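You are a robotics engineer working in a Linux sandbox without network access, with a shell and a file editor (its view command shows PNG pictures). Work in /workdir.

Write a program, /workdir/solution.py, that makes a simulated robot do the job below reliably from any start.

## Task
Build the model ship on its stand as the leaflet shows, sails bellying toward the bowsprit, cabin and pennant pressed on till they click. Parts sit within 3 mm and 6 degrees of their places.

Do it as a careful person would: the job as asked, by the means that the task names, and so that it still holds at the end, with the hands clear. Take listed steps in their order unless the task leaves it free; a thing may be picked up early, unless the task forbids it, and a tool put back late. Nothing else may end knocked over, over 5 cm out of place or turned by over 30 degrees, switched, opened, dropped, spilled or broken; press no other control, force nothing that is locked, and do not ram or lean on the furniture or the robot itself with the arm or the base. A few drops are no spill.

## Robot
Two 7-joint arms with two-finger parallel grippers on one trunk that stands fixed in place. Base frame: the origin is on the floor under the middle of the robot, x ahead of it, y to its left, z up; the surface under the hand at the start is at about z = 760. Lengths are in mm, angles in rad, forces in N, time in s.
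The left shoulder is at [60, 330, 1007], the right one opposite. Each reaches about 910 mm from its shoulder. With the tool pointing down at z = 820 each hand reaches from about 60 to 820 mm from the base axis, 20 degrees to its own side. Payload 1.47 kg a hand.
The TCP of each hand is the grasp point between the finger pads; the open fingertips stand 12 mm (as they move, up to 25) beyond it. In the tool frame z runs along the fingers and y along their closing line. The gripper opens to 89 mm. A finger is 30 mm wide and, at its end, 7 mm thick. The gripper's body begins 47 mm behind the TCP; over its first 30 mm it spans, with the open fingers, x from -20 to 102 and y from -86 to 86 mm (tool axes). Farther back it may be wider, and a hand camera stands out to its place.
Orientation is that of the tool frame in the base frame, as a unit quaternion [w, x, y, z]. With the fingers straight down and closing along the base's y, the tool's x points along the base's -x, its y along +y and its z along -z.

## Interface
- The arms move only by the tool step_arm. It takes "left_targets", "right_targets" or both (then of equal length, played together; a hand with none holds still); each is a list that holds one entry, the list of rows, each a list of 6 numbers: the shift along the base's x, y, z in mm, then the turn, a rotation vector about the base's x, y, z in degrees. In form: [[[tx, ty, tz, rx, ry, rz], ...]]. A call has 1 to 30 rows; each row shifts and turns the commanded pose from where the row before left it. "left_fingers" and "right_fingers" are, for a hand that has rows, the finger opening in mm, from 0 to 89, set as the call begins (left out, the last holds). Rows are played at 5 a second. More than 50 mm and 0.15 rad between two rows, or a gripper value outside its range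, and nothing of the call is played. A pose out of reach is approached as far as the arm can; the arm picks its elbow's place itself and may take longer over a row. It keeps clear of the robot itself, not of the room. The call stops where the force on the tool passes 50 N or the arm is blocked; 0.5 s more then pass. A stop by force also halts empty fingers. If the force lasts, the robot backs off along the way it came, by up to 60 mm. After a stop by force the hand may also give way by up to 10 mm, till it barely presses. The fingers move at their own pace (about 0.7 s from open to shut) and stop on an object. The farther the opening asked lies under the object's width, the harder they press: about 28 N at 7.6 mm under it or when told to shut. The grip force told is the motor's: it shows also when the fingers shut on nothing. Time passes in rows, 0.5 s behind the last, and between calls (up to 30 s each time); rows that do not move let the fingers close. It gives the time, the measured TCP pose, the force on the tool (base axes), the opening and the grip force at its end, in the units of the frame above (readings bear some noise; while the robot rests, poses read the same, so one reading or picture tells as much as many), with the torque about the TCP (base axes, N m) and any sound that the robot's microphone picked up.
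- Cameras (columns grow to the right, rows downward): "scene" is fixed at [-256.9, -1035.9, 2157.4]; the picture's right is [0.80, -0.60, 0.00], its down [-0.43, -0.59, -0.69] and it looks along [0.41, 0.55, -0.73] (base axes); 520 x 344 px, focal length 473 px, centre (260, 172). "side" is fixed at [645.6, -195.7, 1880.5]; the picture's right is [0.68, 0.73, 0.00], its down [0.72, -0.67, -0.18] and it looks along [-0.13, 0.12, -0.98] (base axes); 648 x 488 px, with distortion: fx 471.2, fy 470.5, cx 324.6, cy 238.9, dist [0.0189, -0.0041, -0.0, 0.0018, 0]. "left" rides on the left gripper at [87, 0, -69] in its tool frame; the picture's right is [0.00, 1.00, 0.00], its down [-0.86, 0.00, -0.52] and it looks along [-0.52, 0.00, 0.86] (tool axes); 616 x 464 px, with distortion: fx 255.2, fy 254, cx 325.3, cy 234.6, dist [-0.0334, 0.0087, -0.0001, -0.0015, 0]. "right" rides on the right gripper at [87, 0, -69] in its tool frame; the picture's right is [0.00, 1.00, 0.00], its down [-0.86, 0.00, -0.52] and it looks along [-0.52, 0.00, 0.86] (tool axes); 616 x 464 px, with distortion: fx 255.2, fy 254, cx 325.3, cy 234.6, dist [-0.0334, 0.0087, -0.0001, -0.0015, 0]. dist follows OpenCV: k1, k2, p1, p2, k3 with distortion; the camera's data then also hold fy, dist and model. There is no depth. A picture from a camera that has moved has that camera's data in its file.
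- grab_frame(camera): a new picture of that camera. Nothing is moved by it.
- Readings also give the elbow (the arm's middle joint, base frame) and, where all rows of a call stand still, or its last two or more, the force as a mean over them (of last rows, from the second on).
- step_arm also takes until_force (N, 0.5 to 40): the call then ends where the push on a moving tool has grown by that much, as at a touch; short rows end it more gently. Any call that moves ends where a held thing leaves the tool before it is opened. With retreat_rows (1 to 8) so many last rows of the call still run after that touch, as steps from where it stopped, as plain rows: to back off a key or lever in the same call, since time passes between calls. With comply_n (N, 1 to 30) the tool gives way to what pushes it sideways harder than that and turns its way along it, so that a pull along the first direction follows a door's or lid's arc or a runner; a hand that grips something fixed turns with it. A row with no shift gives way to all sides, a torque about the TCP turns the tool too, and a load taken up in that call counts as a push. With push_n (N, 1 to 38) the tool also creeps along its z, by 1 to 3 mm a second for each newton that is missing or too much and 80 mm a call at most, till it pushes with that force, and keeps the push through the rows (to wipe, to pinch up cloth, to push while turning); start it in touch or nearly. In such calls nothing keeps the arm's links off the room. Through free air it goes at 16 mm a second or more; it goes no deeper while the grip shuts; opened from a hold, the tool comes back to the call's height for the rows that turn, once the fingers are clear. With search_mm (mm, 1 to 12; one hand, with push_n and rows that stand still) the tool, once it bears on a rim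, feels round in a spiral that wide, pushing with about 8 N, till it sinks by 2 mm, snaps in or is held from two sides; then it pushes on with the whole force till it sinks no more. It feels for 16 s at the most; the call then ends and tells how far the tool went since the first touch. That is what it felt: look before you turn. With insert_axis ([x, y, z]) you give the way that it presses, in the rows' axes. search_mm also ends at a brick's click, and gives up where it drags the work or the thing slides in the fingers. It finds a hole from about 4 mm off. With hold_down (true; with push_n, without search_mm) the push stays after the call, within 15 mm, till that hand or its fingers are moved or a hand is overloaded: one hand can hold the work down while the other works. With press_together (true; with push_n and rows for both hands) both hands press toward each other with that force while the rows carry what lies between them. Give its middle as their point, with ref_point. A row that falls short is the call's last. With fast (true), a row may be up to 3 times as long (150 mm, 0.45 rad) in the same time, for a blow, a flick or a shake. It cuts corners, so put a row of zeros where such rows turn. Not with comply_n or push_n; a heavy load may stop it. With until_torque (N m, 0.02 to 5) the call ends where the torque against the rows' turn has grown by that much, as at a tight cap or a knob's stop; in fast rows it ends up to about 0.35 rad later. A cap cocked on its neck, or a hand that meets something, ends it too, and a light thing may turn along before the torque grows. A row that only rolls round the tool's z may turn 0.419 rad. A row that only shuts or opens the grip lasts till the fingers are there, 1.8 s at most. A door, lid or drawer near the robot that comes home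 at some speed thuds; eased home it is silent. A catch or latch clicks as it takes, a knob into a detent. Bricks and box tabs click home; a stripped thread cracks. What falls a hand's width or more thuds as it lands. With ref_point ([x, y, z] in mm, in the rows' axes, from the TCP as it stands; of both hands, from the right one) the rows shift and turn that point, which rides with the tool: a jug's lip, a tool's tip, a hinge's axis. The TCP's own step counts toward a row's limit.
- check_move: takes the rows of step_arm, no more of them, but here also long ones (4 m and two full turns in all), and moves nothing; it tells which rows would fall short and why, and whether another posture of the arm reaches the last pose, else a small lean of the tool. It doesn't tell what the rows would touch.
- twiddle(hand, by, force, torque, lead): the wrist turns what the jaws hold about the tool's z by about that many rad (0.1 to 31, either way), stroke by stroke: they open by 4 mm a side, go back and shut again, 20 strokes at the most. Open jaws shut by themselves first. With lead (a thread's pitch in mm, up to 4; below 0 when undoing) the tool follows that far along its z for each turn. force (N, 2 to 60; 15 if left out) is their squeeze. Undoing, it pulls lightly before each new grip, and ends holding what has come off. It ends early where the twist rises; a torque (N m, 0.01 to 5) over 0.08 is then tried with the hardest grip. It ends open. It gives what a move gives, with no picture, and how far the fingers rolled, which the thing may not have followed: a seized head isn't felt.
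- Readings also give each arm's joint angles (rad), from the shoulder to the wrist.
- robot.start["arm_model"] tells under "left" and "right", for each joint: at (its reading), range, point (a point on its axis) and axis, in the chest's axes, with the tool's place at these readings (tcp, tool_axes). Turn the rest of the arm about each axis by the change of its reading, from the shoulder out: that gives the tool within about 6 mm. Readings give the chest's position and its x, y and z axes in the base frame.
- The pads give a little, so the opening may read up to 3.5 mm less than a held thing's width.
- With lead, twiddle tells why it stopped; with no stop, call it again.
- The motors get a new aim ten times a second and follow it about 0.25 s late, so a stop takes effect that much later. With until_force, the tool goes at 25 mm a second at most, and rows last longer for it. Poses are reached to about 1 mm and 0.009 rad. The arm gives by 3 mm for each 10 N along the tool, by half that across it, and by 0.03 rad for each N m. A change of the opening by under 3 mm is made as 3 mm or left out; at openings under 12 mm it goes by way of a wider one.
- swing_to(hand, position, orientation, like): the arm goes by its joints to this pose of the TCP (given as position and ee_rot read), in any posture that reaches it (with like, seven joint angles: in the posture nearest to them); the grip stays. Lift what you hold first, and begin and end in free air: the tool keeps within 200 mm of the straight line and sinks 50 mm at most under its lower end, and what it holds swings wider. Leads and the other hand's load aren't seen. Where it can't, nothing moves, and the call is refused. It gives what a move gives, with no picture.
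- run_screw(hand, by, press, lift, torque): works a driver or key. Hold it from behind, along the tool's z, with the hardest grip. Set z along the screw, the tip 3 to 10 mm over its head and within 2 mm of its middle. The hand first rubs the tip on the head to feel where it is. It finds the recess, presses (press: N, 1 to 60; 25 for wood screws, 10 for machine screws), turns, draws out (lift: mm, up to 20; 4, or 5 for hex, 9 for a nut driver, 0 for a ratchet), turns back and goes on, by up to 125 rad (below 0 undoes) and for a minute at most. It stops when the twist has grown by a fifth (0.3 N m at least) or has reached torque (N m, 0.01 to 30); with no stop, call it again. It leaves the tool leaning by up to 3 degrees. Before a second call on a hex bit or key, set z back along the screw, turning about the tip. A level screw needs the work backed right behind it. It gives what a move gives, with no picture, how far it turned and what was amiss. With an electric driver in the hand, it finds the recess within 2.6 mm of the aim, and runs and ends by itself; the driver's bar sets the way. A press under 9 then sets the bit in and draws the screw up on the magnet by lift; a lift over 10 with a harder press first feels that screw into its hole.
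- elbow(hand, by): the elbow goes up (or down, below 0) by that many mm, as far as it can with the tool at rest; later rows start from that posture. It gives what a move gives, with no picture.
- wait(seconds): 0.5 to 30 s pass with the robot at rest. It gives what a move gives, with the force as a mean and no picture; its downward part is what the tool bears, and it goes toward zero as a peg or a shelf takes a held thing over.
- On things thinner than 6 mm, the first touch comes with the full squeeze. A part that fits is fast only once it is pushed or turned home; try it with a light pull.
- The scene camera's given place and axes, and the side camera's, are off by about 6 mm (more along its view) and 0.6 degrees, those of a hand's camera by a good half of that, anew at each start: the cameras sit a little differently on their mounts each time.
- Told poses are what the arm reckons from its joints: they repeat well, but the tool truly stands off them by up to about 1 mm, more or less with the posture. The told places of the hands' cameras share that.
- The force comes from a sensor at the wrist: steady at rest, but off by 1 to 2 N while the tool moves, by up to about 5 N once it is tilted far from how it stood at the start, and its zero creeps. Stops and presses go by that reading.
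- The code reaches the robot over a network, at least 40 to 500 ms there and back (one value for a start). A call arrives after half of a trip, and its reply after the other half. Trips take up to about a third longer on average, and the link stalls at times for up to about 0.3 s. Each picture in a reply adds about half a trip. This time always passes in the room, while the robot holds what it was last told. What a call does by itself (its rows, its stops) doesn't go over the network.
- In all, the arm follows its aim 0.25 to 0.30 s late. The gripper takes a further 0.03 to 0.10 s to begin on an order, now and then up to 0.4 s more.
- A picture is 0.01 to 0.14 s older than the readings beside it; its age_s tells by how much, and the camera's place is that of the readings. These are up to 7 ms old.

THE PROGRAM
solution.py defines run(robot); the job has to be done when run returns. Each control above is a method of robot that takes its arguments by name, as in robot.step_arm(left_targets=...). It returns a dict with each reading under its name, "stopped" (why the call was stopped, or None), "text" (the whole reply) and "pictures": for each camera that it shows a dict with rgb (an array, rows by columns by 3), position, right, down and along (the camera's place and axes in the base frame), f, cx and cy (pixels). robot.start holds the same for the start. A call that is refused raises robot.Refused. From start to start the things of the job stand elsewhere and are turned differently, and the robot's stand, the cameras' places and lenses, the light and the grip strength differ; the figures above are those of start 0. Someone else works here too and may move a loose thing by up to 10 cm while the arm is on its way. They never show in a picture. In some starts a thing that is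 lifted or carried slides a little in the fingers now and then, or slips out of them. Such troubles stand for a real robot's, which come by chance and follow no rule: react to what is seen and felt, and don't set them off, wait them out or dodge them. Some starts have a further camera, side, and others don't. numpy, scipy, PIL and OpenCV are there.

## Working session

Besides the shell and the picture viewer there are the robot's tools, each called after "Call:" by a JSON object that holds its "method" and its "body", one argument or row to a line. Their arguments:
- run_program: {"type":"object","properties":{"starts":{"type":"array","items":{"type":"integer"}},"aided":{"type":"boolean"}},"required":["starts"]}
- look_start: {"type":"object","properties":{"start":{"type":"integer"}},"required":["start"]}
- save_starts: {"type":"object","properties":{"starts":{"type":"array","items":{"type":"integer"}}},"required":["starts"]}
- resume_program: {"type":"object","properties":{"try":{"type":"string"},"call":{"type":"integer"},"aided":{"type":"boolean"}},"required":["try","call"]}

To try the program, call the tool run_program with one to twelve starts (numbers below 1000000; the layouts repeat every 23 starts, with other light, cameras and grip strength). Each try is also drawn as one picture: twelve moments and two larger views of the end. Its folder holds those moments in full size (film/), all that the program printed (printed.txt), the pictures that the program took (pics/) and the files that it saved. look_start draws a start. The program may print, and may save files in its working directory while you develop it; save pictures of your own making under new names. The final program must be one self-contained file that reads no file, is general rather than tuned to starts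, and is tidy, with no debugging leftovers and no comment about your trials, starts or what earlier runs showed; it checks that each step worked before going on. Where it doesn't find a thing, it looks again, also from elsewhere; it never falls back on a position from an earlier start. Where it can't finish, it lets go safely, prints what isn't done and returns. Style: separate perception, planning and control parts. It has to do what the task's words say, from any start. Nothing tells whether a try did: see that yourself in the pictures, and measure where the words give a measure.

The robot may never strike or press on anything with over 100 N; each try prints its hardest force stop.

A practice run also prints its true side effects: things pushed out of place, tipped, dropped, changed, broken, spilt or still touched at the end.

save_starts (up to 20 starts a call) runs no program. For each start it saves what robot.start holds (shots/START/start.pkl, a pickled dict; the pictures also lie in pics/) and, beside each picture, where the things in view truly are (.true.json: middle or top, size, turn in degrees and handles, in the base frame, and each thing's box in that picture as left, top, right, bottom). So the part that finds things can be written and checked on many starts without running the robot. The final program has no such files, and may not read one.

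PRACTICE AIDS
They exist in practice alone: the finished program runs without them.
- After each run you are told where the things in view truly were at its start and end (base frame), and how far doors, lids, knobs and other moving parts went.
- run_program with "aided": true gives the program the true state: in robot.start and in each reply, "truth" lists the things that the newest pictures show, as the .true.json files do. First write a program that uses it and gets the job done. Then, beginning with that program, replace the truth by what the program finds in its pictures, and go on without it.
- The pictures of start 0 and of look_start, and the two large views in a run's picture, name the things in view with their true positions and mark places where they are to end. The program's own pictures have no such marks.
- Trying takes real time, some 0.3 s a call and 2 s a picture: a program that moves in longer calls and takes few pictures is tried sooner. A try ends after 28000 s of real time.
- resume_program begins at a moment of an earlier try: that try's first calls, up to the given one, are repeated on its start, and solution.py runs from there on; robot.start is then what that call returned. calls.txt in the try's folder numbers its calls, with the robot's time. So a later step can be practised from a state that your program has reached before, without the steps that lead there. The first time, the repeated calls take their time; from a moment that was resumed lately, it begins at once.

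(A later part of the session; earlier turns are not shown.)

```bash
cd /workdir && export OMP_NUM_THREADS=1 OPENBLAS_NUM_THREADS=1 && cat build.sh && head -30 mock.py && (timeout 560 python3 mock.py 0 > /tmp/m0.txt 2>&1 & timeout 560 python3 mock.py 4 > /tmp/m4.txt 2>&1; wait); tail -15 /tmp/m0.txt; tail -15 /tmp/m4.txt
```

```text
#!/bin/bash
cd /workdir; cat src/*.py > solution.py; for f in "$@"; do cat $f >> solution.py; done; python3 -m py_compile solution.py && wc -l solution.py
"offline test of planning: kinematic robot, perfect perception"
from lib import *
import sys, traceback, lib
from multiprocessing import Pool
class MockRobot:
    class Refused(Exception): pass
    def __init__(s,n):
        s.start=pickle.load(open(f'shots/{n}/start.pkl','rb')); s.arms={h:Arm(s.start,h) for h in HANDS}
        s.q={h:np.array(s.start[h+'_joint angles']) for h in HANDS}; s.w={h:89. for h in HANDS}; s.calls=0; s.width=0
        for a in s.arms.values(): a.low[6]=-3.3; a.high[6]=3.3; a.low[3]=0.3; a.high[3]=2.9
    def reply(s):
        r=dict(stopped=None,text='',time=0); s.calls+=1
        for h in HANDS:
            T=s.arms[h].forward(s.q[h])[0][0]
            r.update({h+'_position':T[:3,3],h+'_ee_rot':np.roll(Rotation.from_matrix(T[:3,:3]).as_quat(),1),h+'_joint angles':s.q[h],h+'_gripper_width':s.w[h],h+'_force':[0,0,0]})
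        return r
    def swing_to(s,hand,position,orientation,like): s.q[hand]=np.array(like); return s.reply()
    def wait(s,seconds): return s.reply()
    def step_arm(s,**k):
        for h in HANDS:
            if h+'_fingers' in k: s.w[h]=k[h+'_fingers'] or s.width
            if h+'_targets' in k:
                T=s.arms[h].forward(s.q[h])[0][0]
                for row in k[h+'_targets'][0]:
                    T=motion(np.r_[row[:3],np.radians(row[3:])],T[:3,3])@T; s.q[h]=s.arms[h].solve(T,s.q[h],rounds=4,ease=0)[0][0]
        return s.reply()
def layout(n): return pickle.load(open(f'v/scene{n%23}.pkl','rb'))
class FakeView:
    def __init__(s,rig,h): s.e=rig.tool(h)@rig.cameras[h].seat
    def eye(s): return s.e
0 [582. -59.] st:R0.7 hu:L0.2/0.1 ca:L1.3/0.1 bo:R1.0/0.8 ta:R3.6w7.2 >:L0.2@507,-279,916/0.2 sh:R4.2w7.2 >:L0.2@540,-308,894/0.2 mi:R0.4w7.6 >:L0.6@506,-256,924/0.6 pe:R2.8/2.7 [OK] 303 calls 79s
4 [598. -18.] st:R0.7 hu:L1.3/0.2 ca:L0.1/0.1 bo:L1.9/2.7 ta:R1.4w7.6 >:L0.2@737,-101,888/0.2 sh:R0.9w7.6 >:L0.2@746,15,935/0.2 mi:R0.3w7.6 >:L0.6@731,-24,899/0.6 pe:L4.3 >:R4.4@610,287,862/4.4 [OK] 326 calls 101s
```

```bash
cd /workdir && export OMP_NUM_THREADS=1 OPENBLAS_NUM_THREADS=1 && cp solution.py sol_027.py && rm -rf src_027 && cp -r src src_027 && timeout 560 python3 mockdrop.py bowsprit 4 5 2>&1 | tail -8
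```

```text
bowsprit 4 down[-0. -1. -0.] at[ 74. -30.] ASIDE( SHOVE[ 8. 29.]) ASIDE( bo:L6.0 ->[-0. -1. -0.]) ASIDE( bo:L2.7 ->[-1. -0. -0.]) bo:L3.1 >:R0.8@747,26,841/0.8 OK 74s
```

Call:
{"method": "run_program", "body": {
  "starts": [100,101,102,103,104,105]
}}

```text
start 100: the program ran to its end; ended at 1252 s after 658 calls; force stops 0; side effects: none; picture: runs/027_start100/film.png
truly, at the start (base frame, mm): ship stand middle [625.0, -74.0, 784.0], turned 34.0 degrees; ship hull middle [675.0, 260.0, 796.0], turned -90.0 degrees; short mast middle [723.0, -274.0, 778.0], turned 165.0 degrees; tall mast middle [505.0, -260.0, 777.0], turned 85.0 degrees; middle mast middle [685.0, -376.0, 784.0], turned 111.0 degrees; bowsprit middle [510.0, 116.0, 799.0], turned -10.0 degrees; stern cabin middle [579.0, 351.0, 782.0], turned -173.0 degrees; pennant cap middle [544.0, 204.0, 789.0], turned 26.0 degrees; ship parts board middle [615.0, 255.0, 771.0], turned -90.0 degrees; ship parts board middle [615.0, -355.0, 774.0], turned -90.0 degrees
truly, at the end (base frame, mm): ship stand middle [637.0, -32.0, 784.0], turned -90.0 degrees; ship hull middle [636.0, -31.0, 823.0], turned -90.0 degrees; short mast middle [633.0, 10.0, 888.0], turned -91.0 degrees; tall mast middle [632.0, -41.0, 928.0], turned -90.0 degrees; middle mast middle [632.0, -90.0, 905.0], turned -91.0 degrees; bowsprit middle [636.0, -148.0, 870.0], turned -91.0 degrees; stern cabin middle [637.0, 63.0, 853.0], turned -90.0 degrees; pennant cap middle [637.0, -44.0, 1043.0], turned -89.0 degrees; side plate middle [580.0, 690.0, 770.0], turned -90.0 degrees
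Setback: the fingers did not get hold of the cabin.
The ship is built.

start 101: the program ran to its end; ended at 1035 s after 628 calls; force stops 0; side effects: none; picture: runs/027_start101/film.png
truly, at the start (base frame, mm): ship stand middle [609.0, -13.0, 784.0], turned 115.0 degrees; ship hull middle [662.0, 311.0, 796.0], turned -89.0 degrees; short mast middle [526.0, -223.0, 781.0], turned 60.0 degrees; tall mast middle [667.0, -447.0, 779.0], turned 149.0 degrees; middle mast middle [506.0, -386.0, 779.0], turned -161.0 degrees; bowsprit middle [485.0, 408.0, 799.0], turned -89.0 degrees; stern cabin middle [565.0, 424.0, 782.0], turned 88.0 degrees; pennant cap middle [571.0, 324.0, 789.0], turned 94.0 degrees; ship parts board middle [595.0, -341.0, 774.0], turned -89.0 degrees; ship parts board middle [602.0, 306.0, 771.0], turned -89.0 degrees
truly, at the end (base frame, mm): ship stand middle [556.0, 41.0, 784.0], turned -90.0 degrees; ship hull middle [556.0, 40.0, 823.0], turned -91.0 degrees; short mast middle [553.0, 81.0, 888.0], turned -91.0 degrees; tall mast middle [552.0, 30.0, 928.0], turned -91.0 degrees; middle mast middle [551.0, -19.0, 905.0], turned -91.0 degrees; bowsprit middle [554.0, -77.0, 870.0], turned -92.0 degrees; stern cabin middle [557.0, 134.0, 853.0], turned 89.0 degrees; pennant cap middle [556.0, 27.0, 1043.0], turned -91.0 degrees; ship parts board middle [595.0, -341.0, 774.0], turned -89.0 degrees; ship parts board middle [603.0, 306.0, 771.0], turned -89.0 degrees; side plate middle [580.0, 740.0, 770.0], turned -90.0 degrees; side plate middle [580.0, -740.0, 770.0], turned -90.0 degrees
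Setback: the pennant or the ship has shifted.
The ship is built.

start 102: the program ran to its end; ended at 942 s after 604 calls; force stops 0; side effects: none; picture: runs/027_start102/film.png
truly, at the start (base frame, mm): ship stand middle [561.0, -46.0, 784.0], turned 17.0 degrees; ship hull middle [606.0, 236.0, 796.0], turned -94.0 degrees; short mast middle [637.0, -428.0, 777.0], turned -123.0 degrees; tall mast middle [461.0, -363.0, 779.0], turned -76.0 degrees; middle mast middle [510.0, -264.0, 782.0], turned -138.0 degrees; bowsprit middle [528.0, 232.0, 799.0], turned -28.0 degrees; stern cabin middle [541.0, 332.0, 782.0], turned -8.0 degrees; pennant cap middle [491.0, 83.0, 789.0], turned -47.0 degrees; ship parts board middle [546.0, 235.0, 771.0], turned -94.0 degrees; ship parts board middle [558.0, -354.0, 774.0], turned -89.0 degrees
truly, at the end (base frame, mm): ship stand middle [574.0, -38.0, 784.0], turned -90.0 degrees; ship hull middle [574.0, -38.0, 823.0], turned -90.0 degrees; short mast middle [570.0, 3.0, 888.0], turned -90.0 degrees; tall mast middle [570.0, -47.0, 928.0], turned -91.0 degrees; middle mast middle [570.0, -96.0, 905.0], turned -91.0 degrees; bowsprit middle [574.0, -155.0, 870.0], turned -90.0 degrees; stern cabin middle [574.0, 56.0, 853.0], turned 90.0 degrees; pennant cap middle [574.0, -50.0, 1043.0], turned -90.0 degrees; ship parts board middle [558.0, -354.0, 774.0], turned -89.0 degrees; side plate middle [530.0, 690.0, 770.0], turned -90.0 degrees; side plate middle [530.0, -790.0, 770.0], turned -90.0 degrees
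The ship is built.

start 103: the program ran to its end; ended at 1291 s after 702 calls; force stops 0; side effects: none; picture: runs/027_start103/film.png
truly, at the start (base frame, mm): ship stand middle [682.0, -177.0, 784.0], turned -178.0 degrees; ship hull middle [725.0, 160.0, 796.0], turned -90.0 degrees; short mast middle [804.0, -333.0, 789.0], turned 53.0 degrees; tall mast middle [566.0, -428.0, 779.0], turned -93.0 degrees; middle mast middle [610.0, -348.0, 779.0], turned 16.0 degrees; bowsprit middle [639.0, 142.0, 799.0], turned -19.0 degrees; stern cabin middle [535.0, 301.0, 780.0], turned -35.0 degrees; pennant cap middle [682.0, 337.0, 765.0], turned 163.0 degrees
truly, at the end (base frame, mm): ship stand middle [606.0, -111.0, 784.0], turned -90.0 degrees; ship hull middle [606.0, -110.0, 823.0], turned -90.0 degrees; short mast middle [602.0, -69.0, 888.0], turned -90.0 degrees; tall mast middle [602.0, -120.0, 928.0], turned -91.0 degrees; middle mast middle [602.0, -168.0, 905.0], turned -90.0 degrees; bowsprit middle [606.0, -227.0, 870.0], turned -90.0 degrees; stern cabin middle [605.0, -16.0, 853.0], turned 91.0 degrees; pennant cap middle [606.0, -122.0, 1043.0], turned -90.0 degrees; side plate middle [630.0, 590.0, 770.0], turned -90.0 degrees
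The ship is built.

start 104: the program ran to its end; ended at 1087 s after 615 calls; force stops 0; side effects: none; picture: runs/027_start104/film.png
truly, at the start (base frame, mm): ship stand middle [559.0, 59.0, 784.0], turned 13.0 degrees; ship hull middle [612.0, 327.0, 796.0], turned -93.0 degrees; short mast middle [506.0, -119.0, 778.0], turned -103.0 degrees; tall mast middle [488.0, -333.0, 784.0], turned -28.0 degrees; middle mast middle [609.0, -160.0, 779.0], turned -9.0 degrees; bowsprit middle [520.0, 213.0, 799.0], turned -40.0 degrees; stern cabin middle [554.0, 477.0, 782.0], turned 178.0 degrees; pennant cap middle [449.0, 335.0, 789.0], turned -8.0 degrees; ship parts board middle [545.0, -276.0, 774.0], turned -90.0 degrees; ship parts board middle [552.0, 325.0, 771.0], turned -93.0 degrees
truly, at the end (base frame, mm): ship stand middle [545.0, 54.0, 784.0], turned -90.0 degrees; ship hull middle [544.0, 55.0, 823.0], turned -90.0 degrees; short mast middle [541.0, 96.0, 888.0], turned -92.0 degrees; tall mast middle [540.0, 45.0, 928.0], turned -91.0 degrees; middle mast middle [540.0, -3.0, 905.0], turned -90.0 degrees; bowsprit middle [543.0, -63.0, 870.0], turned -91.0 degrees; stern cabin middle [545.0, 149.0, 853.0], turned -91.0 degrees; pennant cap middle [544.0, 43.0, 1043.0], turned -91.0 degrees; ship parts board middle [552.0, 325.0, 771.0], turned -93.0 degrees; side plate middle [530.0, -690.0, 770.0], turned -90.0 degrees; wrapped whale biscuit middle [748.0, 597.0, 813.0], turned -54.0 degrees; side plate middle [530.0, 790.0, 770.0], turned -90.0 degrees
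Setback: the arm fell short.
The ship is built.

start 105: the program ran to its end; ended at 1082 s after 647 calls; force stops 0; side effects: none; picture: runs/027_start105/film.png
truly, at the start (base frame, mm): ship stand middle [659.0, 14.0, 784.0], turned -173.0 degrees; ship hull middle [675.0, 360.0, 796.0], turned -90.0 degrees; short mast middle [545.0, -114.0, 779.0], turned -138.0 degrees; tall mast middle [689.0, -8.0, 798.0], turned 89.0 degrees; middle mast middle [713.0, -262.0, 778.0], turned 126.0 degrees; bowsprit middle [488.0, 455.0, 799.0], turned 123.0 degrees; stern cabin middle [565.0, 501.0, 782.0], turned 113.0 degrees; pennant cap middle [578.0, 306.0, 789.0], turned 65.0 degrees; ship parts board middle [605.0, -248.0, 774.0], turned -93.0 degrees; ship parts board middle [615.0, 355.0, 771.0], turned -90.0 degrees
truly, at the end (base frame, mm): ship stand middle [540.0, 92.0, 784.0], turned -90.0 degrees; ship hull middle [540.0, 93.0, 823.0], turned -91.0 degrees; short mast middle [537.0, 133.0, 888.0], turned -91.0 degrees; tall mast middle [536.0, 83.0, 928.0], turned -91.0 degrees; middle mast middle [536.0, 35.0, 905.0], turned -91.0 degrees; bowsprit middle [541.0, -24.0, 870.0], turned -85.0 degrees; stern cabin middle [541.0, 187.0, 853.0], turned 90.0 degrees; pennant cap middle [540.0, 80.0, 1043.0], turned -91.0 degrees; ship parts board middle [615.0, 355.0, 771.0], turned -90.0 degrees; side plate middle [580.0, -690.0, 770.0], turned -90.0 degrees
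The ship is built.
```

View /workdir/runs/027_start105/film.png

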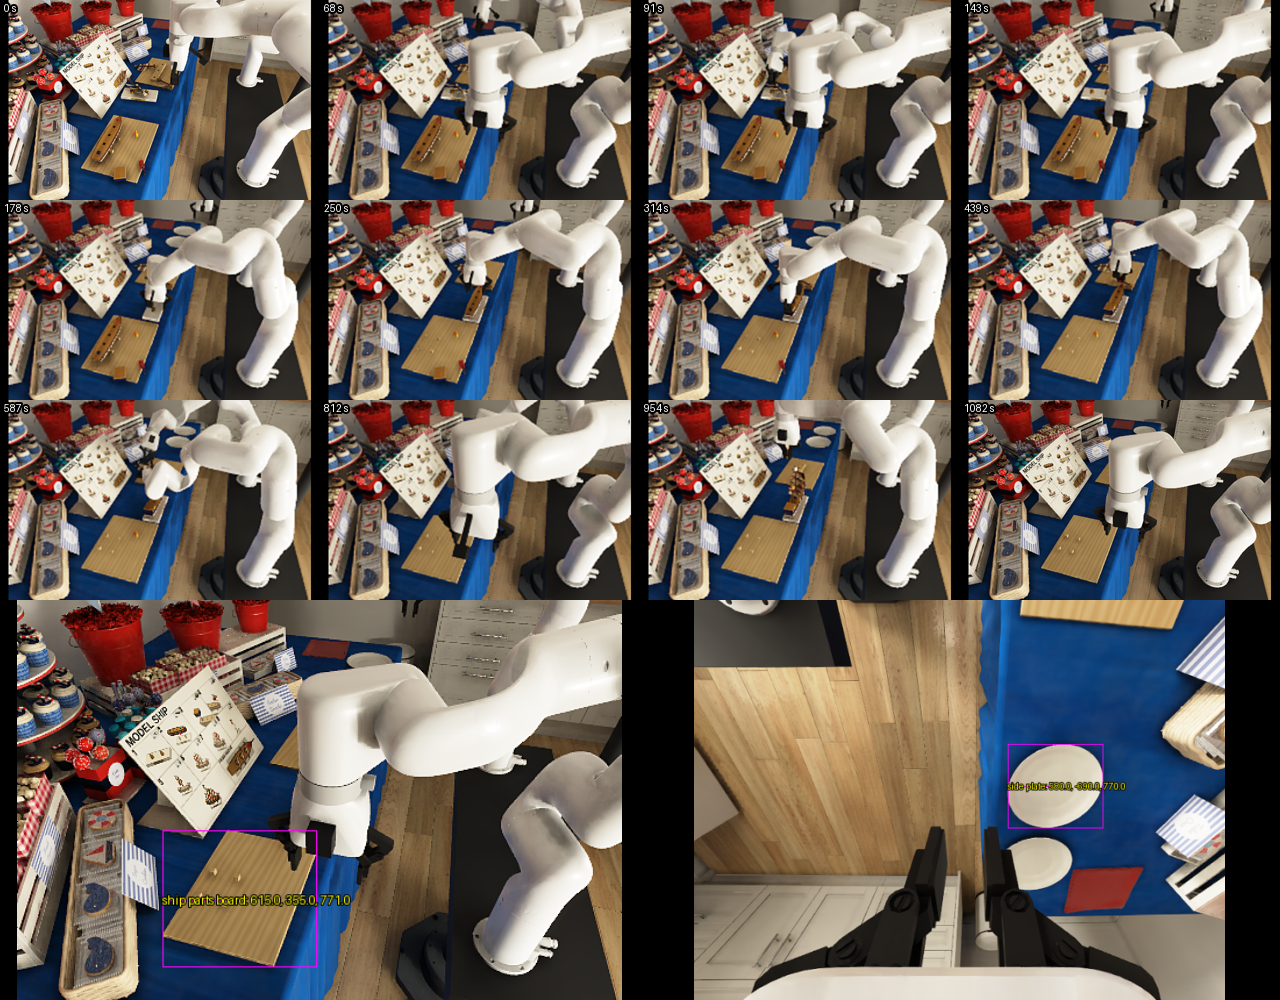

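```bash
cd /workdir && ls runs/027_start105 && ls runs/027_start105/pics | wc -l && cat runs/027_start105/printed.txt && grep -n "bowsprit" src/f_job.py | head -60
```

```text
calls.txt
film
film.png
pics
printed.txt
solution.py
256
The ship is built.
```

```bash
cd /workdir && cat src/f_job.py
```

```text
# From where the hands first look over the table, and where the right one waits for its turn.
SURVEY = {"left": ((470, 110, 1020), (610, 110, 1000), (610, 340, 1000), (470, 340, 1020)),
          "right": ((470, -130, 1020), (610, -130, 1000), (610, -420, 1000), (470, -420, 1020))}
ASIDE = (420, -380, 1040)
# Fingers that read less than this hold nothing.
SHUT = 1.2
# Where the hull is held down and the cabin is pressed.
DECK_GRIP, ROOF = (28, 0, DECK), (0, 0, SHAPES["cabin"].corners[:, 2].max())
# The offsets at which a part feels for its seat.
FEELERS = 2.2 * np.array([0 * X, Y, -Y, X, -X, X + Y, -X - Y, X - Y, Y - X])


class Worker:
    """The skills of the two hands: moving about, looking, taking, putting down and pressing."""

    def __init__(self, robot):
        self.rig, self.scene = Rig(robot), Scene()
        self.planner = Planner(robot.start, self.scene, self.rig)
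        self.grasps = {}

    # ---- moving about

    def go(self, hand, joints):
        """Takes an arm to a posture along a free path, in short swings."""
        arm = self.planner.arms[hand]
        entry = self.planner.way_out(hand, joints)
        self.rig.slide(hand, arm.tool_at(self.planner.way_out(hand, self.rig.joints(hand))), 15, near=3)
        for via in self.planner.path(hand, entry):
            start = self.rig.joints(hand)
            hops = int(np.abs((via - start) / ([0.9] * 6 + [2.0])).max()) + 1
            for posture in np.linspace(start, via, hops + 1)[1:]:
                self.hop(hand, posture)
        self.rig.slide(hand, arm.tool_at(joints), 15, near=3)
        self.check_load(hand)

    def hop(self, hand, joints):
        """Takes an arm straight by its joints to a posture; in rows along that way if the swing is refused."""
        arm, start = self.planner.arms[hand], self.rig.joints(hand)
        try:
            self.rig.swing(hand, arm.tool_at(joints), joints)
        except Refusal:
            for posture in np.linspace(start, joints, int(np.abs(joints - start) @ LEVERS / 200) + 2)[1:]:
                self.rig.slide(hand, arm.tool_at(posture), 15)

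    def go_to(self, hand, tool, like):
        """Takes a hand to a pose, in a posture like the given one."""
        self.go(hand, self.planner.arms[hand].solve(tool, like, rounds=10, ease=0)[0][0])

    def park(self, hand):
        joints = self.planner.parking(hand)
        if np.abs(joints - self.rig.joints(hand)).max() > 0.2:
            self.go(hand, joints)

    def open_wide(self, hand):
        """Opens empty fingers out of the camera's view, if there is room."""
        wide = Body(gripper(OPEN), self.rig.tool(hand))
        if self.rig.opening(hand) < OPEN - 2 and clearance([wide], self.planner.surroundings(hand), 5) >= 5:
            self.rig.fingers(hand, OPEN)

    def check_load(self, hand):
        name = self.scene.load(hand)
        if name and self.rig.opening(hand) < SHUT:
            self.scene.lose(name, carry(self.rig.tool(hand), self.scene.middle(name)))
            raise Setback(f"the {name} slipped out of the hand")

    def free_hands(self):
        return [hand for hand in HANDS if not self.scene.load(hand)]

    # ---- looking

    def survey(self):
        """Looks over the table with both hands, learns their cameras, and finds the things."""
        views = []
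        self.rig.line("right", shift(*ASIDE) @ DOWN, 45)
        for hand in HANDS:
            own = []
            for place in SURVEY[hand]:
                self.rig.line(hand, shift(*place) @ DOWN, 45)
                own.append(self.rig.view(hand))
            self.rig.aims[hand] = self.rig.tool(hand)
            self.rig.cameras[hand].balance(own)
            calibrate_on_fingers(self.rig.cameras[hand], own)
            views += own
        for name in self.scene.survey(views):
            with suppress(Setback):
                self.find(name)

    def glances(self, hand, aside=40):
        """Views from beside where a hand is, as far as there is room, and last one from there."""
        here, views = self.rig.aims[hand], []
        for tool in (here @ shift(y=aside), here @ shift(y=-aside), here @ shift(x=aside), backed(here, aside)):
            if len(views) < 2 and self.planner.can_slide(hand, tool, 10):
                self.rig.slide(hand, tool)
                views.append(self.rig.view(hand))
        self.rig.slide(hand, here)
        return views + [self.rig.view(hand)]

    def look_at(self, point, distance, count):
        """Views of a point from different sides, by the free hand that is nearer to it."""
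        views = []
        for hand in sorted(self.free_hands(), key=lambda hand: -SIDES[hand] * point[1])[:1]:
            if not self.scene.load(OTHER[hand]):
                self.park(OTHER[hand])
            for _ in range(count):
                self.open_wide(hand)
                joints = self.planner.vantage(hand, point, distance, views)
                if joints is not None:
                    self.go(hand, joints)
                    views.append(self.rig.view(hand))
        return views

    def spot(self, name, views, region):
        """Searches views for a part and looks closely at an unsure guess. Tells whether it is found."""
        guess = self.scene.sight(name, views, region)
        if not guess.body or self.scene.accept(name, guess, SURE):
            return bool(guess.body)
        middle = carry(guess.body.pose, guess.body.shape.centre)
        views = self.look_at(middle, 150 + guess.body.shape.radius, 4)
        with self.scene.supposing({name: guess.body.pose}):
            sighting = self.scene.sight(name, views)
        return self.scene.accept(name, sighting)

    def find(self, name):
        """Looks for a part round where it was and, failing that, all over the table."""
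        x, y, _ = self.scene.middle(name)
        place = np.array([np.clip(x, self.scene.front + 30, self.scene.back), y, BOARD + 20])
        views = self.look_at(place, 290, 3)
        if self.spot(name, views, around(place, 220)):
            return
        middle = (self.scene.front + self.scene.back) / 2
        for y in self.scene.centre + np.arange(-540, 541, 180):
            views += self.look_at(np.array([middle, y, BOARD]), 300, 2)
        if not self.spot(name, views, WHOLE_TABLE):
            raise Setback(f"the {name} is nowhere to be seen")

    def find_ship(self):
        """Looks at the ship from several sides; gives the views."""
        ship = self.scene.ship()
        views = self.look_at(carry(ship.pose, ship.shape.centre), 290, 3)
        if not self.scene.locate_ship(views):
            raise Setback("the ship is not where it was")
        return views

    # ---- taking and putting down

    def approach(self, option, tool):
        """Brings a hand near the pose from which it grips; gives its views from there."""
        self.rig.fingers(option.hand, option.grasp.opening)
        self.go_to(option.hand, backed(tool, BACK_OFF), option.joints)
        self.open_wide(option.hand)
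        return self.glances(option.hand)

    def take(self, name, option):
        """Takes a part, from where it lies or from the other hand, unless a close look calls for a new plan."""
        hand, grasp, giver = option.hand, option.grasp, self.scene.parts[name].hand

        def part_pose():
            pose = self.scene.parts[name].pose
            return self.rig.tool(giver) @ pose if giver else pose

        planned = part_pose() @ grasp.pose
        self.planner.tried.append(planned)
        views = self.approach(option, planned)
        if giver:
            self.check_load(giver)
            self.scene.track(name, views)
        elif self.scene.locate(name, views):
            self.scene.review(name, views)
        else:
            self.scene.lose(name)
            raise Setback(f"the {name} is not where it was")
        pose = part_pose()
        if not close(planned, pose @ grasp.pose, 12, 15):
            self.planner.tried.pop()
            return
        if clearance(grasp.approach(pose), self.planner.surroundings(hand, name), 1) < 0:
            return
        self.grip(name, hand, grasp, pose @ grasp.pose)
        self.scene.parts[name] = Body(SHAPES[name], inverse(self.rig.tool(hand)) @ pose, hand)
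        self.grasps[hand] = replace(grasp, width=self.rig.opening(hand))
        if giver:
            self.let_go(giver, self.grasps[giver])
        else:
            self.rig.slide(hand, raised(pose @ grasp.pose, LIFT), 8)
        self.check_load(hand)
        self.scene.track(name, [self.rig.view(hand)])

    def grip(self, name, hand, grasp, tool):
        """Feels its way to the tool's pose and shuts the fingers on the part there."""
        self.rig.fingers(hand, grasp.opening)
        self.rig.slide(hand, backed(tool, BACK_OFF))
        arrived = self.rig.touch(hand, tool, 4, 2.5) < 3
        if arrived:
            self.rig.fingers(hand, 0)
        if not arrived or abs(self.rig.opening(hand) - grasp.width) > min(3.5, grasp.width - SHUT):
            self.let_go(hand, grasp)
            raise Setback(f"the fingers did not get hold of the {name}")

    def let_go(self, hand, grasp):
        """Opens the fingers and draws back as far as the arm can."""
        self.rig.fingers(hand, grasp.opening)
        with suppress(Setback):
            self.rig.slide(hand, backed(self.rig.tool(hand), BACK_OFF), 10)

    def release(self, name):
        """Leaves a held part where it is."""
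        hand, pose = self.scene.parts[name].hand, self.scene.parts[name].pose
        self.rig.slide(hand, self.rig.tool(hand))
        self.scene.parts[name] = Body(SHAPES[name], self.rig.tool(hand) @ pose)
        self.let_go(hand, self.grasps[hand])

    def holding(self, name):
        """How a hand has a part now."""
        hand, pose = self.scene.parts[name].hand, self.scene.parts[name].pose
        return Option(hand, replace(self.grasps[hand], pose=inverse(pose)), self.rig.joints(hand), 0.0)

    def set_down(self, name, option, pose):
        """Sets a held part down at a pose, and looks how it has come to lie."""
        hand = option.hand
        self.go_to(hand, raised(pose, HOVER) @ option.grasp.pose, option.joints)
        self.scene.track(name, [self.rig.view(hand)])
        tool = pose @ inverse(self.scene.parts[name].pose)
        self.rig.slide(hand, raised(tool, 12))
        self.rig.touch(hand, raised(tool, -10), 6 if name == "stand" else 2.5, 1.0)
        self.release(name)
        self.open_wide(hand)
        if not self.scene.locate(name, self.glances(hand)):
            self.scene.lose(name)
            raise Setback(f"the {name} is not where it was put")

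    # ---- fitting and pressing

    def over_seat(self, name, height):
        """The tool's pose that has a held part so high over its seat."""
        return raised(self.scene.seat(name), height) @ inverse(self.scene.parts[name].pose)

    def line_up(self, name, option):
        """Brings a held part just over its seat, unless a close look calls for a new plan."""
        hand, depth = option.hand, DEPTHS[name]
        for last in (False, True):
            planned = self.over_seat(name, depth + HOVER)
            self.go_to(hand, planned, option.joints)
            views = self.glances(hand, 55 if name == "hull" else 35)
            self.scene.track(name, views[-1:])
            if self.scene.locate_ship(views) or last:
                break
            self.park(hand)
            self.find_ship()
            self.park(OTHER[hand])
        self.scene.align(name, views)
        if not close(planned, self.over_seat(name, depth + HOVER), 12, 10):
            return False
        self.rig.slide(hand, self.over_seat(name, depth + 8))
        views[-1] = self.rig.view(hand)
        if not self.scene.track(name, views[-1:]):
            self.scene.align(name, views)
        return close(self.rig.aims[hand], self.over_seat(name, depth + 8), 12, 10)

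    def lower(self, hand, seated, force):
        """Lowers a hand till it meets something; tells how high it then is over a pose."""
        self.rig.touch(hand, raised(seated, -6), force, 0.8)
        return self.rig.tool(hand)[2, 3] - seated[2, 3]

    def insert(self, name):
        """Lowers a held part onto its seat, feeling round for it if need be; tells whether it went in.

        A camera tells least along its line of sight. So if the part meets the rim higher or lower than expected,
        it is taken to be that much farther or nearer. The small pennant is taken to be as far from the camera as
        it was gripped, and is first set on the rim on purpose.
        """
        part, depth, beside, doubt = self.scene.parts[name], DEPTHS[name], 0, 3
        hand, eye = part.hand, self.rig.cameras[part.hand].seat[:3, 3]
        ray = unit(part.pose[:3, 3] - eye)
        sight = self.over_seat(name, 0)[:3, :3] @ ray
        if name == "pennant":
            part.pose = shift(*ray * (ray @ (inverse(self.grasps[hand].pose) - part.pose)[:3, 3])) @ part.pose
            beside, doubt = 4.5, 7
        for index, offset in enumerate([beside * unit(np.cross(sight, Z)), *FEELERS]):
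            seated = shift(*offset) @ self.over_seat(name, 0)
            self.rig.slide(hand, raised(seated, depth + 5))
            height = self.lower(hand, seated, 4)
            if (index or not beside) and (abs(height) < 2.5 or abs(height := self.lower(hand, seated, 7)) < depth / 2):
                return True
            self.rig.slide(hand, raised(seated, max(height, depth) + 5), 8)
            if not index:
                part.pose = shift(*ray / sight[2] * np.clip(depth - height, -doubt, doubt)) @ part.pose
        self.rig.slide(hand, self.over_seat(name, depth + HOVER), 10)
        return False

    def straighten(self, name, push=0):
        """Grips a part that sits loosely in its place and sets it right. With a push it then presses till there
        is a click. Gives the hand that did it."""
        option = self.planner.mending(name, self.free_hands())
        hand, grasp = option.hand, option.grasp
        self.park(OTHER[hand])
        views = self.approach(option, self.scene.parts[name].pose @ grasp.pose)
        self.scene.locate_ship(views)
        self.scene.judge(name, views)
        pose, seat = self.scene.parts[name].pose, self.scene.seat(name)
        self.grip(name, hand, grasp, pose @ grasp.pose)
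        seated, free = seat @ grasp.pose, self.rig.force(hand)
        for share in np.linspace(0, 1, int(self.scene.askew(name) / 25) + 2)[1:]:
            if self.rig.line(hand, raised(blend(pose, seat, share), 1) @ grasp.pose, 2.0, until_force=6.0):
                break
        arrived = close(self.rig.tool(hand), seated, 5, 3)
        if arrived and push:
            self.rig.press(hand, push, seated[2, 3] - 7, free, 1.0)
        elif arrived:
            self.rig.touch(hand, raised(seated, -4), 3, 1.0)
        self.scene.move(name, seat if arrived else self.rig.tool(hand) @ inverse(grasp.pose))
        self.rig.slide(hand, self.rig.tool(hand))
        self.let_go(hand, grasp)
        if not arrived:
            raise Setback(f"the {name} could not be set right")
        return hand

    def point_at(self, option):
        """Brings a hand's shut fingertips to just over where they are to be."""
        self.rig.fingers(option.hand, 0)
        self.go_to(option.hand, raised(option.grasp.pose, 30), option.joints)

    def poke(self, option):
        """Sets a hand's shut fingertips on something; gives the force that it read before."""
        hand, tool = option.hand, option.grasp.pose
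        self.point_at(option)
        self.rig.slide(hand, raised(tool, 5), 10)
        free = self.rig.force(hand)
        if self.rig.touch(hand, raised(tool, -8), 2.5, 1.0) < 1.5:
            raise Setback("the fingertips met nothing to press on")
        return free

    def shove(self, name):
        """Pushes a part into the open with the shut fingertips, and looks where it lies then."""
        option, step = self.planner.shoving(name)
        hand, start = option.hand, option.grasp.pose
        self.park(OTHER[hand])
        self.point_at(option)
        if self.rig.touch(hand, start, 3, 2.5) < 5:
            self.rig.touch(hand, shift(*step) @ raised(self.rig.tool(hand), 0.5), 6, 3)
            self.rig.slide(hand, shift(*-5 * unit(step)) @ self.rig.tool(hand))
        self.rig.slide(hand, raised(self.rig.tool(hand), 30), 10)
        self.find(name)

    def press_cabin(self, force):
        """Presses on the cabin's roof till it clicks, while the right hand holds the hull down on its stand.
        Gives the hand that pressed."""
        self.park("right")
        frees = {hand: self.poke(self.planner.pressing(hand, carry(self.scene.parts[name].pose, point)))
                 for hand, name, point in (("left", "cabin", ROOF), ("right", "hull", DECK_GRIP))}
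        starts = {hand: self.rig.tool(hand) for hand in HANDS}
        for hand, push, stride in (("right", 0.55 * force, 2.5), ("left", force, 1.5)):
            self.rig.press(hand, push, starts[hand][2, 3] - 6, frees[hand], stride)
        for hand in ("left", "right"):
            self.rig.slide(hand, raised(starts[hand], 30), 8)
        self.park("right")
        self.rig.slide("left", backed(self.rig.tool("left"), 40))
        return "left"


# ======================================================================================
# The job
# ======================================================================================

# After so many setbacks or so many seconds the job is given up.
PATIENCE, TIME_LIMIT = 25, 7000
# The pushes with which a part that should click is pressed, one after the other.
PUSHES = {"cabin": (32, 36, 40), "pennant": (18, 24, 30)}


class Builder(Worker):
    """Carries out the leaflet's steps, checking each, and takes up again where one went wrong."""

    def __init__(self, robot):
        super().__init__(robot)
        self.berth, self.clicked = None, set()
        # How often each part was pressed, missed its seat, was moved out of the way, and was straightened.
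        self.presses, self.misses, self.moves, self.mends = Counter(), Counter(), Counter(), Counter()

    # ---- getting parts into the right hand

    def lay_aside(self, name):
        """Moves a part to a free spot; one that cannot be picked up is pushed into the open instead."""
        for _ in range(4):
            if not self.scene.parts[name].hand:
                picking = self.planner.relay(name, self.berth)
                if not picking:
                    return self.shove(name)
                self.park(OTHER[picking.hand])
                self.take(name, picking)
        if not self.scene.parts[name].hand:
            raise Setback(f"the {name} could not be picked up")
        layby = self.planner.layby(name, self.holding(name), self.berth)
        if not layby.option:
            raise Setback(f"there is no spot for the {name}")
        self.park(OTHER[layby.option.hand])
        self.set_down(name, layby.option, layby.pose)

    def bring(self, name, goal):
        """Gets a part into a hand that can put it at its goal; gives how that hand does it."""
        for attempt in range(1, 15):
            part = self.scene.parts[name]
            if part.hand:
                held = self.holding(name)
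                ways = [(option, end) for end in goals_of(name, goal)
                        for option in self.planner.mountings(name, end, [held.grasp], [held.hand])]
                if ways:
                    option, end = min(ways, key=lambda way: way[0].cost)
                    part.pose = part.pose @ inverse(end) @ goal
                    self.park(OTHER[held.hand])
                    return replace(option, grasp=self.holding(name).grasp)
                meeting = self.planner.handover(name, goal, [held]).meeting
                if meeting and attempt % 6:
                    self.park(OTHER[held.hand])
                    self.go(held.hand, meeting.joints)
                    self.take(name, meeting.taking)
                else:
                    self.lay_aside(name)
            elif covers := self.planner.covers(name):
                self.lay_aside(covers[0])
            elif picking := self.planner.fetching(name, goal).picking:
                self.park(OTHER[picking.hand])
                self.take(name, picking)
            else:
                self.find(name)
                if not self.planner.fetching(name, goal).picking:
                    self.lay_aside(name)
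        raise Setback(f"the {name} could not be brought")

    def clear_for(self, name):
        """With both hands free: moves other parts that are in the ship's way, or that it would block."""
        if len(self.free_hands()) == 2:
            for other in dict.fromkeys(self.planner.intruders(self.berth) + self.planner.cornered(self.berth)):
                if other != name and self.moves[other] < 2:
                    self.moves[other] += 1
                    self.lay_aside(other)

    # ---- the steps

    def place_stand(self):
        """Sets the stand where both arms can work on it, and clears the room that the ship needs."""
        self.berth = self.planner.berth()
        self.clear_for("stand")
        self.set_down("stand", self.bring("stand", self.berth), self.berth)
        if not close(self.berth, self.scene.parts["stand"].pose, 25, 10) or lean(self.scene.parts["stand"].pose) > 2:
            raise Setback("the stand does not stand as it was put")
        self.scene.built.append("stand")

    def put_on(self, name):
        """Fits a part onto the ship; after a miss with a second look, after two with a new grasp."""
        part, seat = self.scene.parts[name], self.scene.seat(name)
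        if not part.hand and any(close(end, part.pose, 3, 5) for end in goals_of(name, seat)):
            part.pose = seat
            self.scene.built.append(name)
            return
        self.berth = self.scene.parts["stand"].pose
        self.clear_for(name)
        if self.misses[name] % 3 == 2:
            self.misses[name] += 1
            self.lay_aside(name)
            self.inspect()
        option = self.bring(name, self.scene.seat(name))
        hand, clicks = option.hand, self.rig.clicks
        if not self.line_up(name, option) or any(map(self.crooked, self.scene.built)):
            raise Setback(f"the {name} or the ship has shifted")
        if not self.insert(name):
            self.misses[name] += 1
            raise Setback(f"the {name} did not go in")
        self.scene.built.append(name)
        self.clicked = self.clicked | {name} if self.rig.clicks > clicks else self.clicked - {name}
        self.presses[name] = 0
        self.release(name)
        self.check(name, hand)

    def make_fast(self, name):
        """Presses a part that has not clicked yet. The pennant cannot be turned later, so it is set right first."""
        push, clicks = PUSHES[name][self.presses[name]], self.rig.clicks
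        try:
            hand = self.press_cabin(push) if name == "cabin" else self.straighten(name, push)
        finally:
            self.clicked |= {name} if self.rig.clicks > clicks else set()
        self.presses[name] += 1
        self.check(name, hand)

    def crooked(self, name):
        """Whether a built part is a mast that is to be straightened."""
        return name in MAST_HOLES and self.scene.askew(name) > 3 and self.mends[name] < 3

    def check(self, name, hand):
        self.open_wide(hand)
        views = self.glances(hand)
        self.scene.locate_ship(views)
        self.confirm(name, views)

    def confirm(self, name, views):
        """Makes sure that a part sits on its seat, with more views if these leave doubt.

        If it does not, it is to be fitted anew, unless it has clicked.
        """
        if self.scene.judge(name, views) or name in self.clicked:
            return
        views = self.look_at(self.scene.middle(name), 200, 3)
        self.scene.locate_ship(views)
        seated = self.scene.judge(name, views)
        if seated is None:
            self.scene.lose(name)
        elif not seated:
            self.scene.unbuild(name)
        if not seated:
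            raise Setback(f"the {name} does not sit in its place")

    def inspect(self):
        views = self.find_ship()
        for name in self.scene.built[1:]:
            self.confirm(name, views)

    def advance(self):
        """Does the next thing that is due; tells whether the ship is finished."""
        for name in ORDER:
            if name not in self.scene.parts:
                self.find(name)
            elif not self.scene.built:
                self.place_stand()
            elif name not in self.scene.built:
                self.put_on(name)
            elif name in PUSHES and name not in self.clicked and self.presses[name] < len(PUSHES[name]):
                self.make_fast(name)
            elif self.crooked(name):
                self.mends[name] += 1
                self.check(name, self.straighten(name))
            else:
                continue
            return False
        self.inspect()
        return not any(map(self.crooked, ORDER))

    def recover(self):
        """After a setback: finds out what the hands still hold, and keeps only the part that is due."""
        self.rig.call("wait", seconds=1.0)
        for hand in HANDS:
            with suppress(Setback):
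                self.check_load(hand)
        due = next((name for name in ORDER if name not in self.scene.built), None)
        for name in [self.scene.load(hand) for hand in HANDS]:
            if name not in (None, due):
                self.lay_aside(name)

    def finish(self):
        """Puts down what is still held, clears the hands and tells what is not done."""
        for hand in HANDS:
            with suppress(Setback):
                if self.scene.load(hand):
                    self.lay_aside(self.scene.load(hand))
        for hand in HANDS * 2:
            with suppress(Setback):
                self.park(hand)
        built = self.scene.built
        undone = [f"the {name} is not fitted" for name in ORDER if name not in built]
        undone += [f"the {name} did not click" for name in built if name in PUSHES and name not in self.clicked]
        undone += [f"the {name} sits askew" for name in built if self.scene.askew(name) > 6]
        print("Not done: " + "; ".join(undone) + "." if undone else "The ship is built.")

    def build(self):
        self.survey()
        setbacks, troubled = 0, False
        while setbacks < PATIENCE and self.rig.readings["time"] < TIME_LIMIT:
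            try:
                if troubled:
                    self.recover()
                troubled = False
                if self.advance():
                    break
            except Setback as setback:
                print(f"Setback: {setback}.")
                setbacks, troubled = setbacks + 1, True
        self.finish()


def run(robot):
    Builder(robot).build()
```

```bash
cd /workdir && ls runs/027_start105/pics | grep png | tr '\n' ' '; echo; head -3 runs/027_start105/calls.txt | cut -c1-300; wc -l runs/027_start105/calls.txt; cat t17.py
```

```text
000_left.png 000_right.png 000_scene.png 000_side.png 004_left.png 008_left.png 012_left.png 015_left.png 019_right.png 022_right.png 026_right.png 029_right.png 042_right.png 045_right.png 049_right.png 058_right.png 066_right.png 077_right.png 081_right.png 084_right.png 094_left.png 097_left.png 100_left.png 109_left.png 113_left.png 123_left.png 126_left.png 129_left.png 136_left.png 139_left.png 142_left.png 151_left.png 155_left.png 158_left.png 161_left.png 165_left.png 175_left.png 178_left.png 181_left.png 188_left.png 191_left.png 194_left.png 202_left.png 207_left.png 210_left.png 213_left.png 216_left.png 227_left.png 230_left.png 233_left.png 271_left.png 274_left.png 277_left.png 286_left.png 289_left.png 292_left.png 300_left.png 307_left.png 310_left.png 314_left.png 317_left.png 326_left.png 329_left.png 333_left.png 342_right.png 345_right.png 348_right.png 355_right.png 358_right.png 361_right.png 369_right.png 379_left.png 382_left.png 385_left.png 393_left.png 403_left.png 406_left.png 409_left.png 412_left.png 423_left.png 426_left.png 429_left.png 437_left.png 440_left.png 443_left.png 451_left.png 478_left.png 481_left.png 484_left.png 487_left.png 497_left.png 501_left.png 504_left.png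 512_right.png 515_right.png 518_right.png 525_right.png 536_left.png 539_left.png 542_left.png 550_left.png 562_left.png 565_left.png 568_left.png 571_left.png 582_left.png 585_left.png 589_left.png 597_left.png 600_left.png 603_left.png 610_left.png 616_left.png 620_left.png 623_left.png 626_left.png 638_left.png 641_left.png 644_left.png 652_left.png 655_left.png 658_left.png 679_left.png 682_left.png 685_left.png 688_left.png 693_left.png 697_left.png 
1 1.9 s step_arm
2 3.9 s step_arm
3 5.0 s wait
645 runs/027_start105/calls.txt
from dv import *
import sys
D=devrun(sys.argv[1],int(sys.argv[2])); ims=[raw(D,int(i)) for i in sys.argv[3:]]
tile(ims,3 if len(ims)>4 else 2)
```

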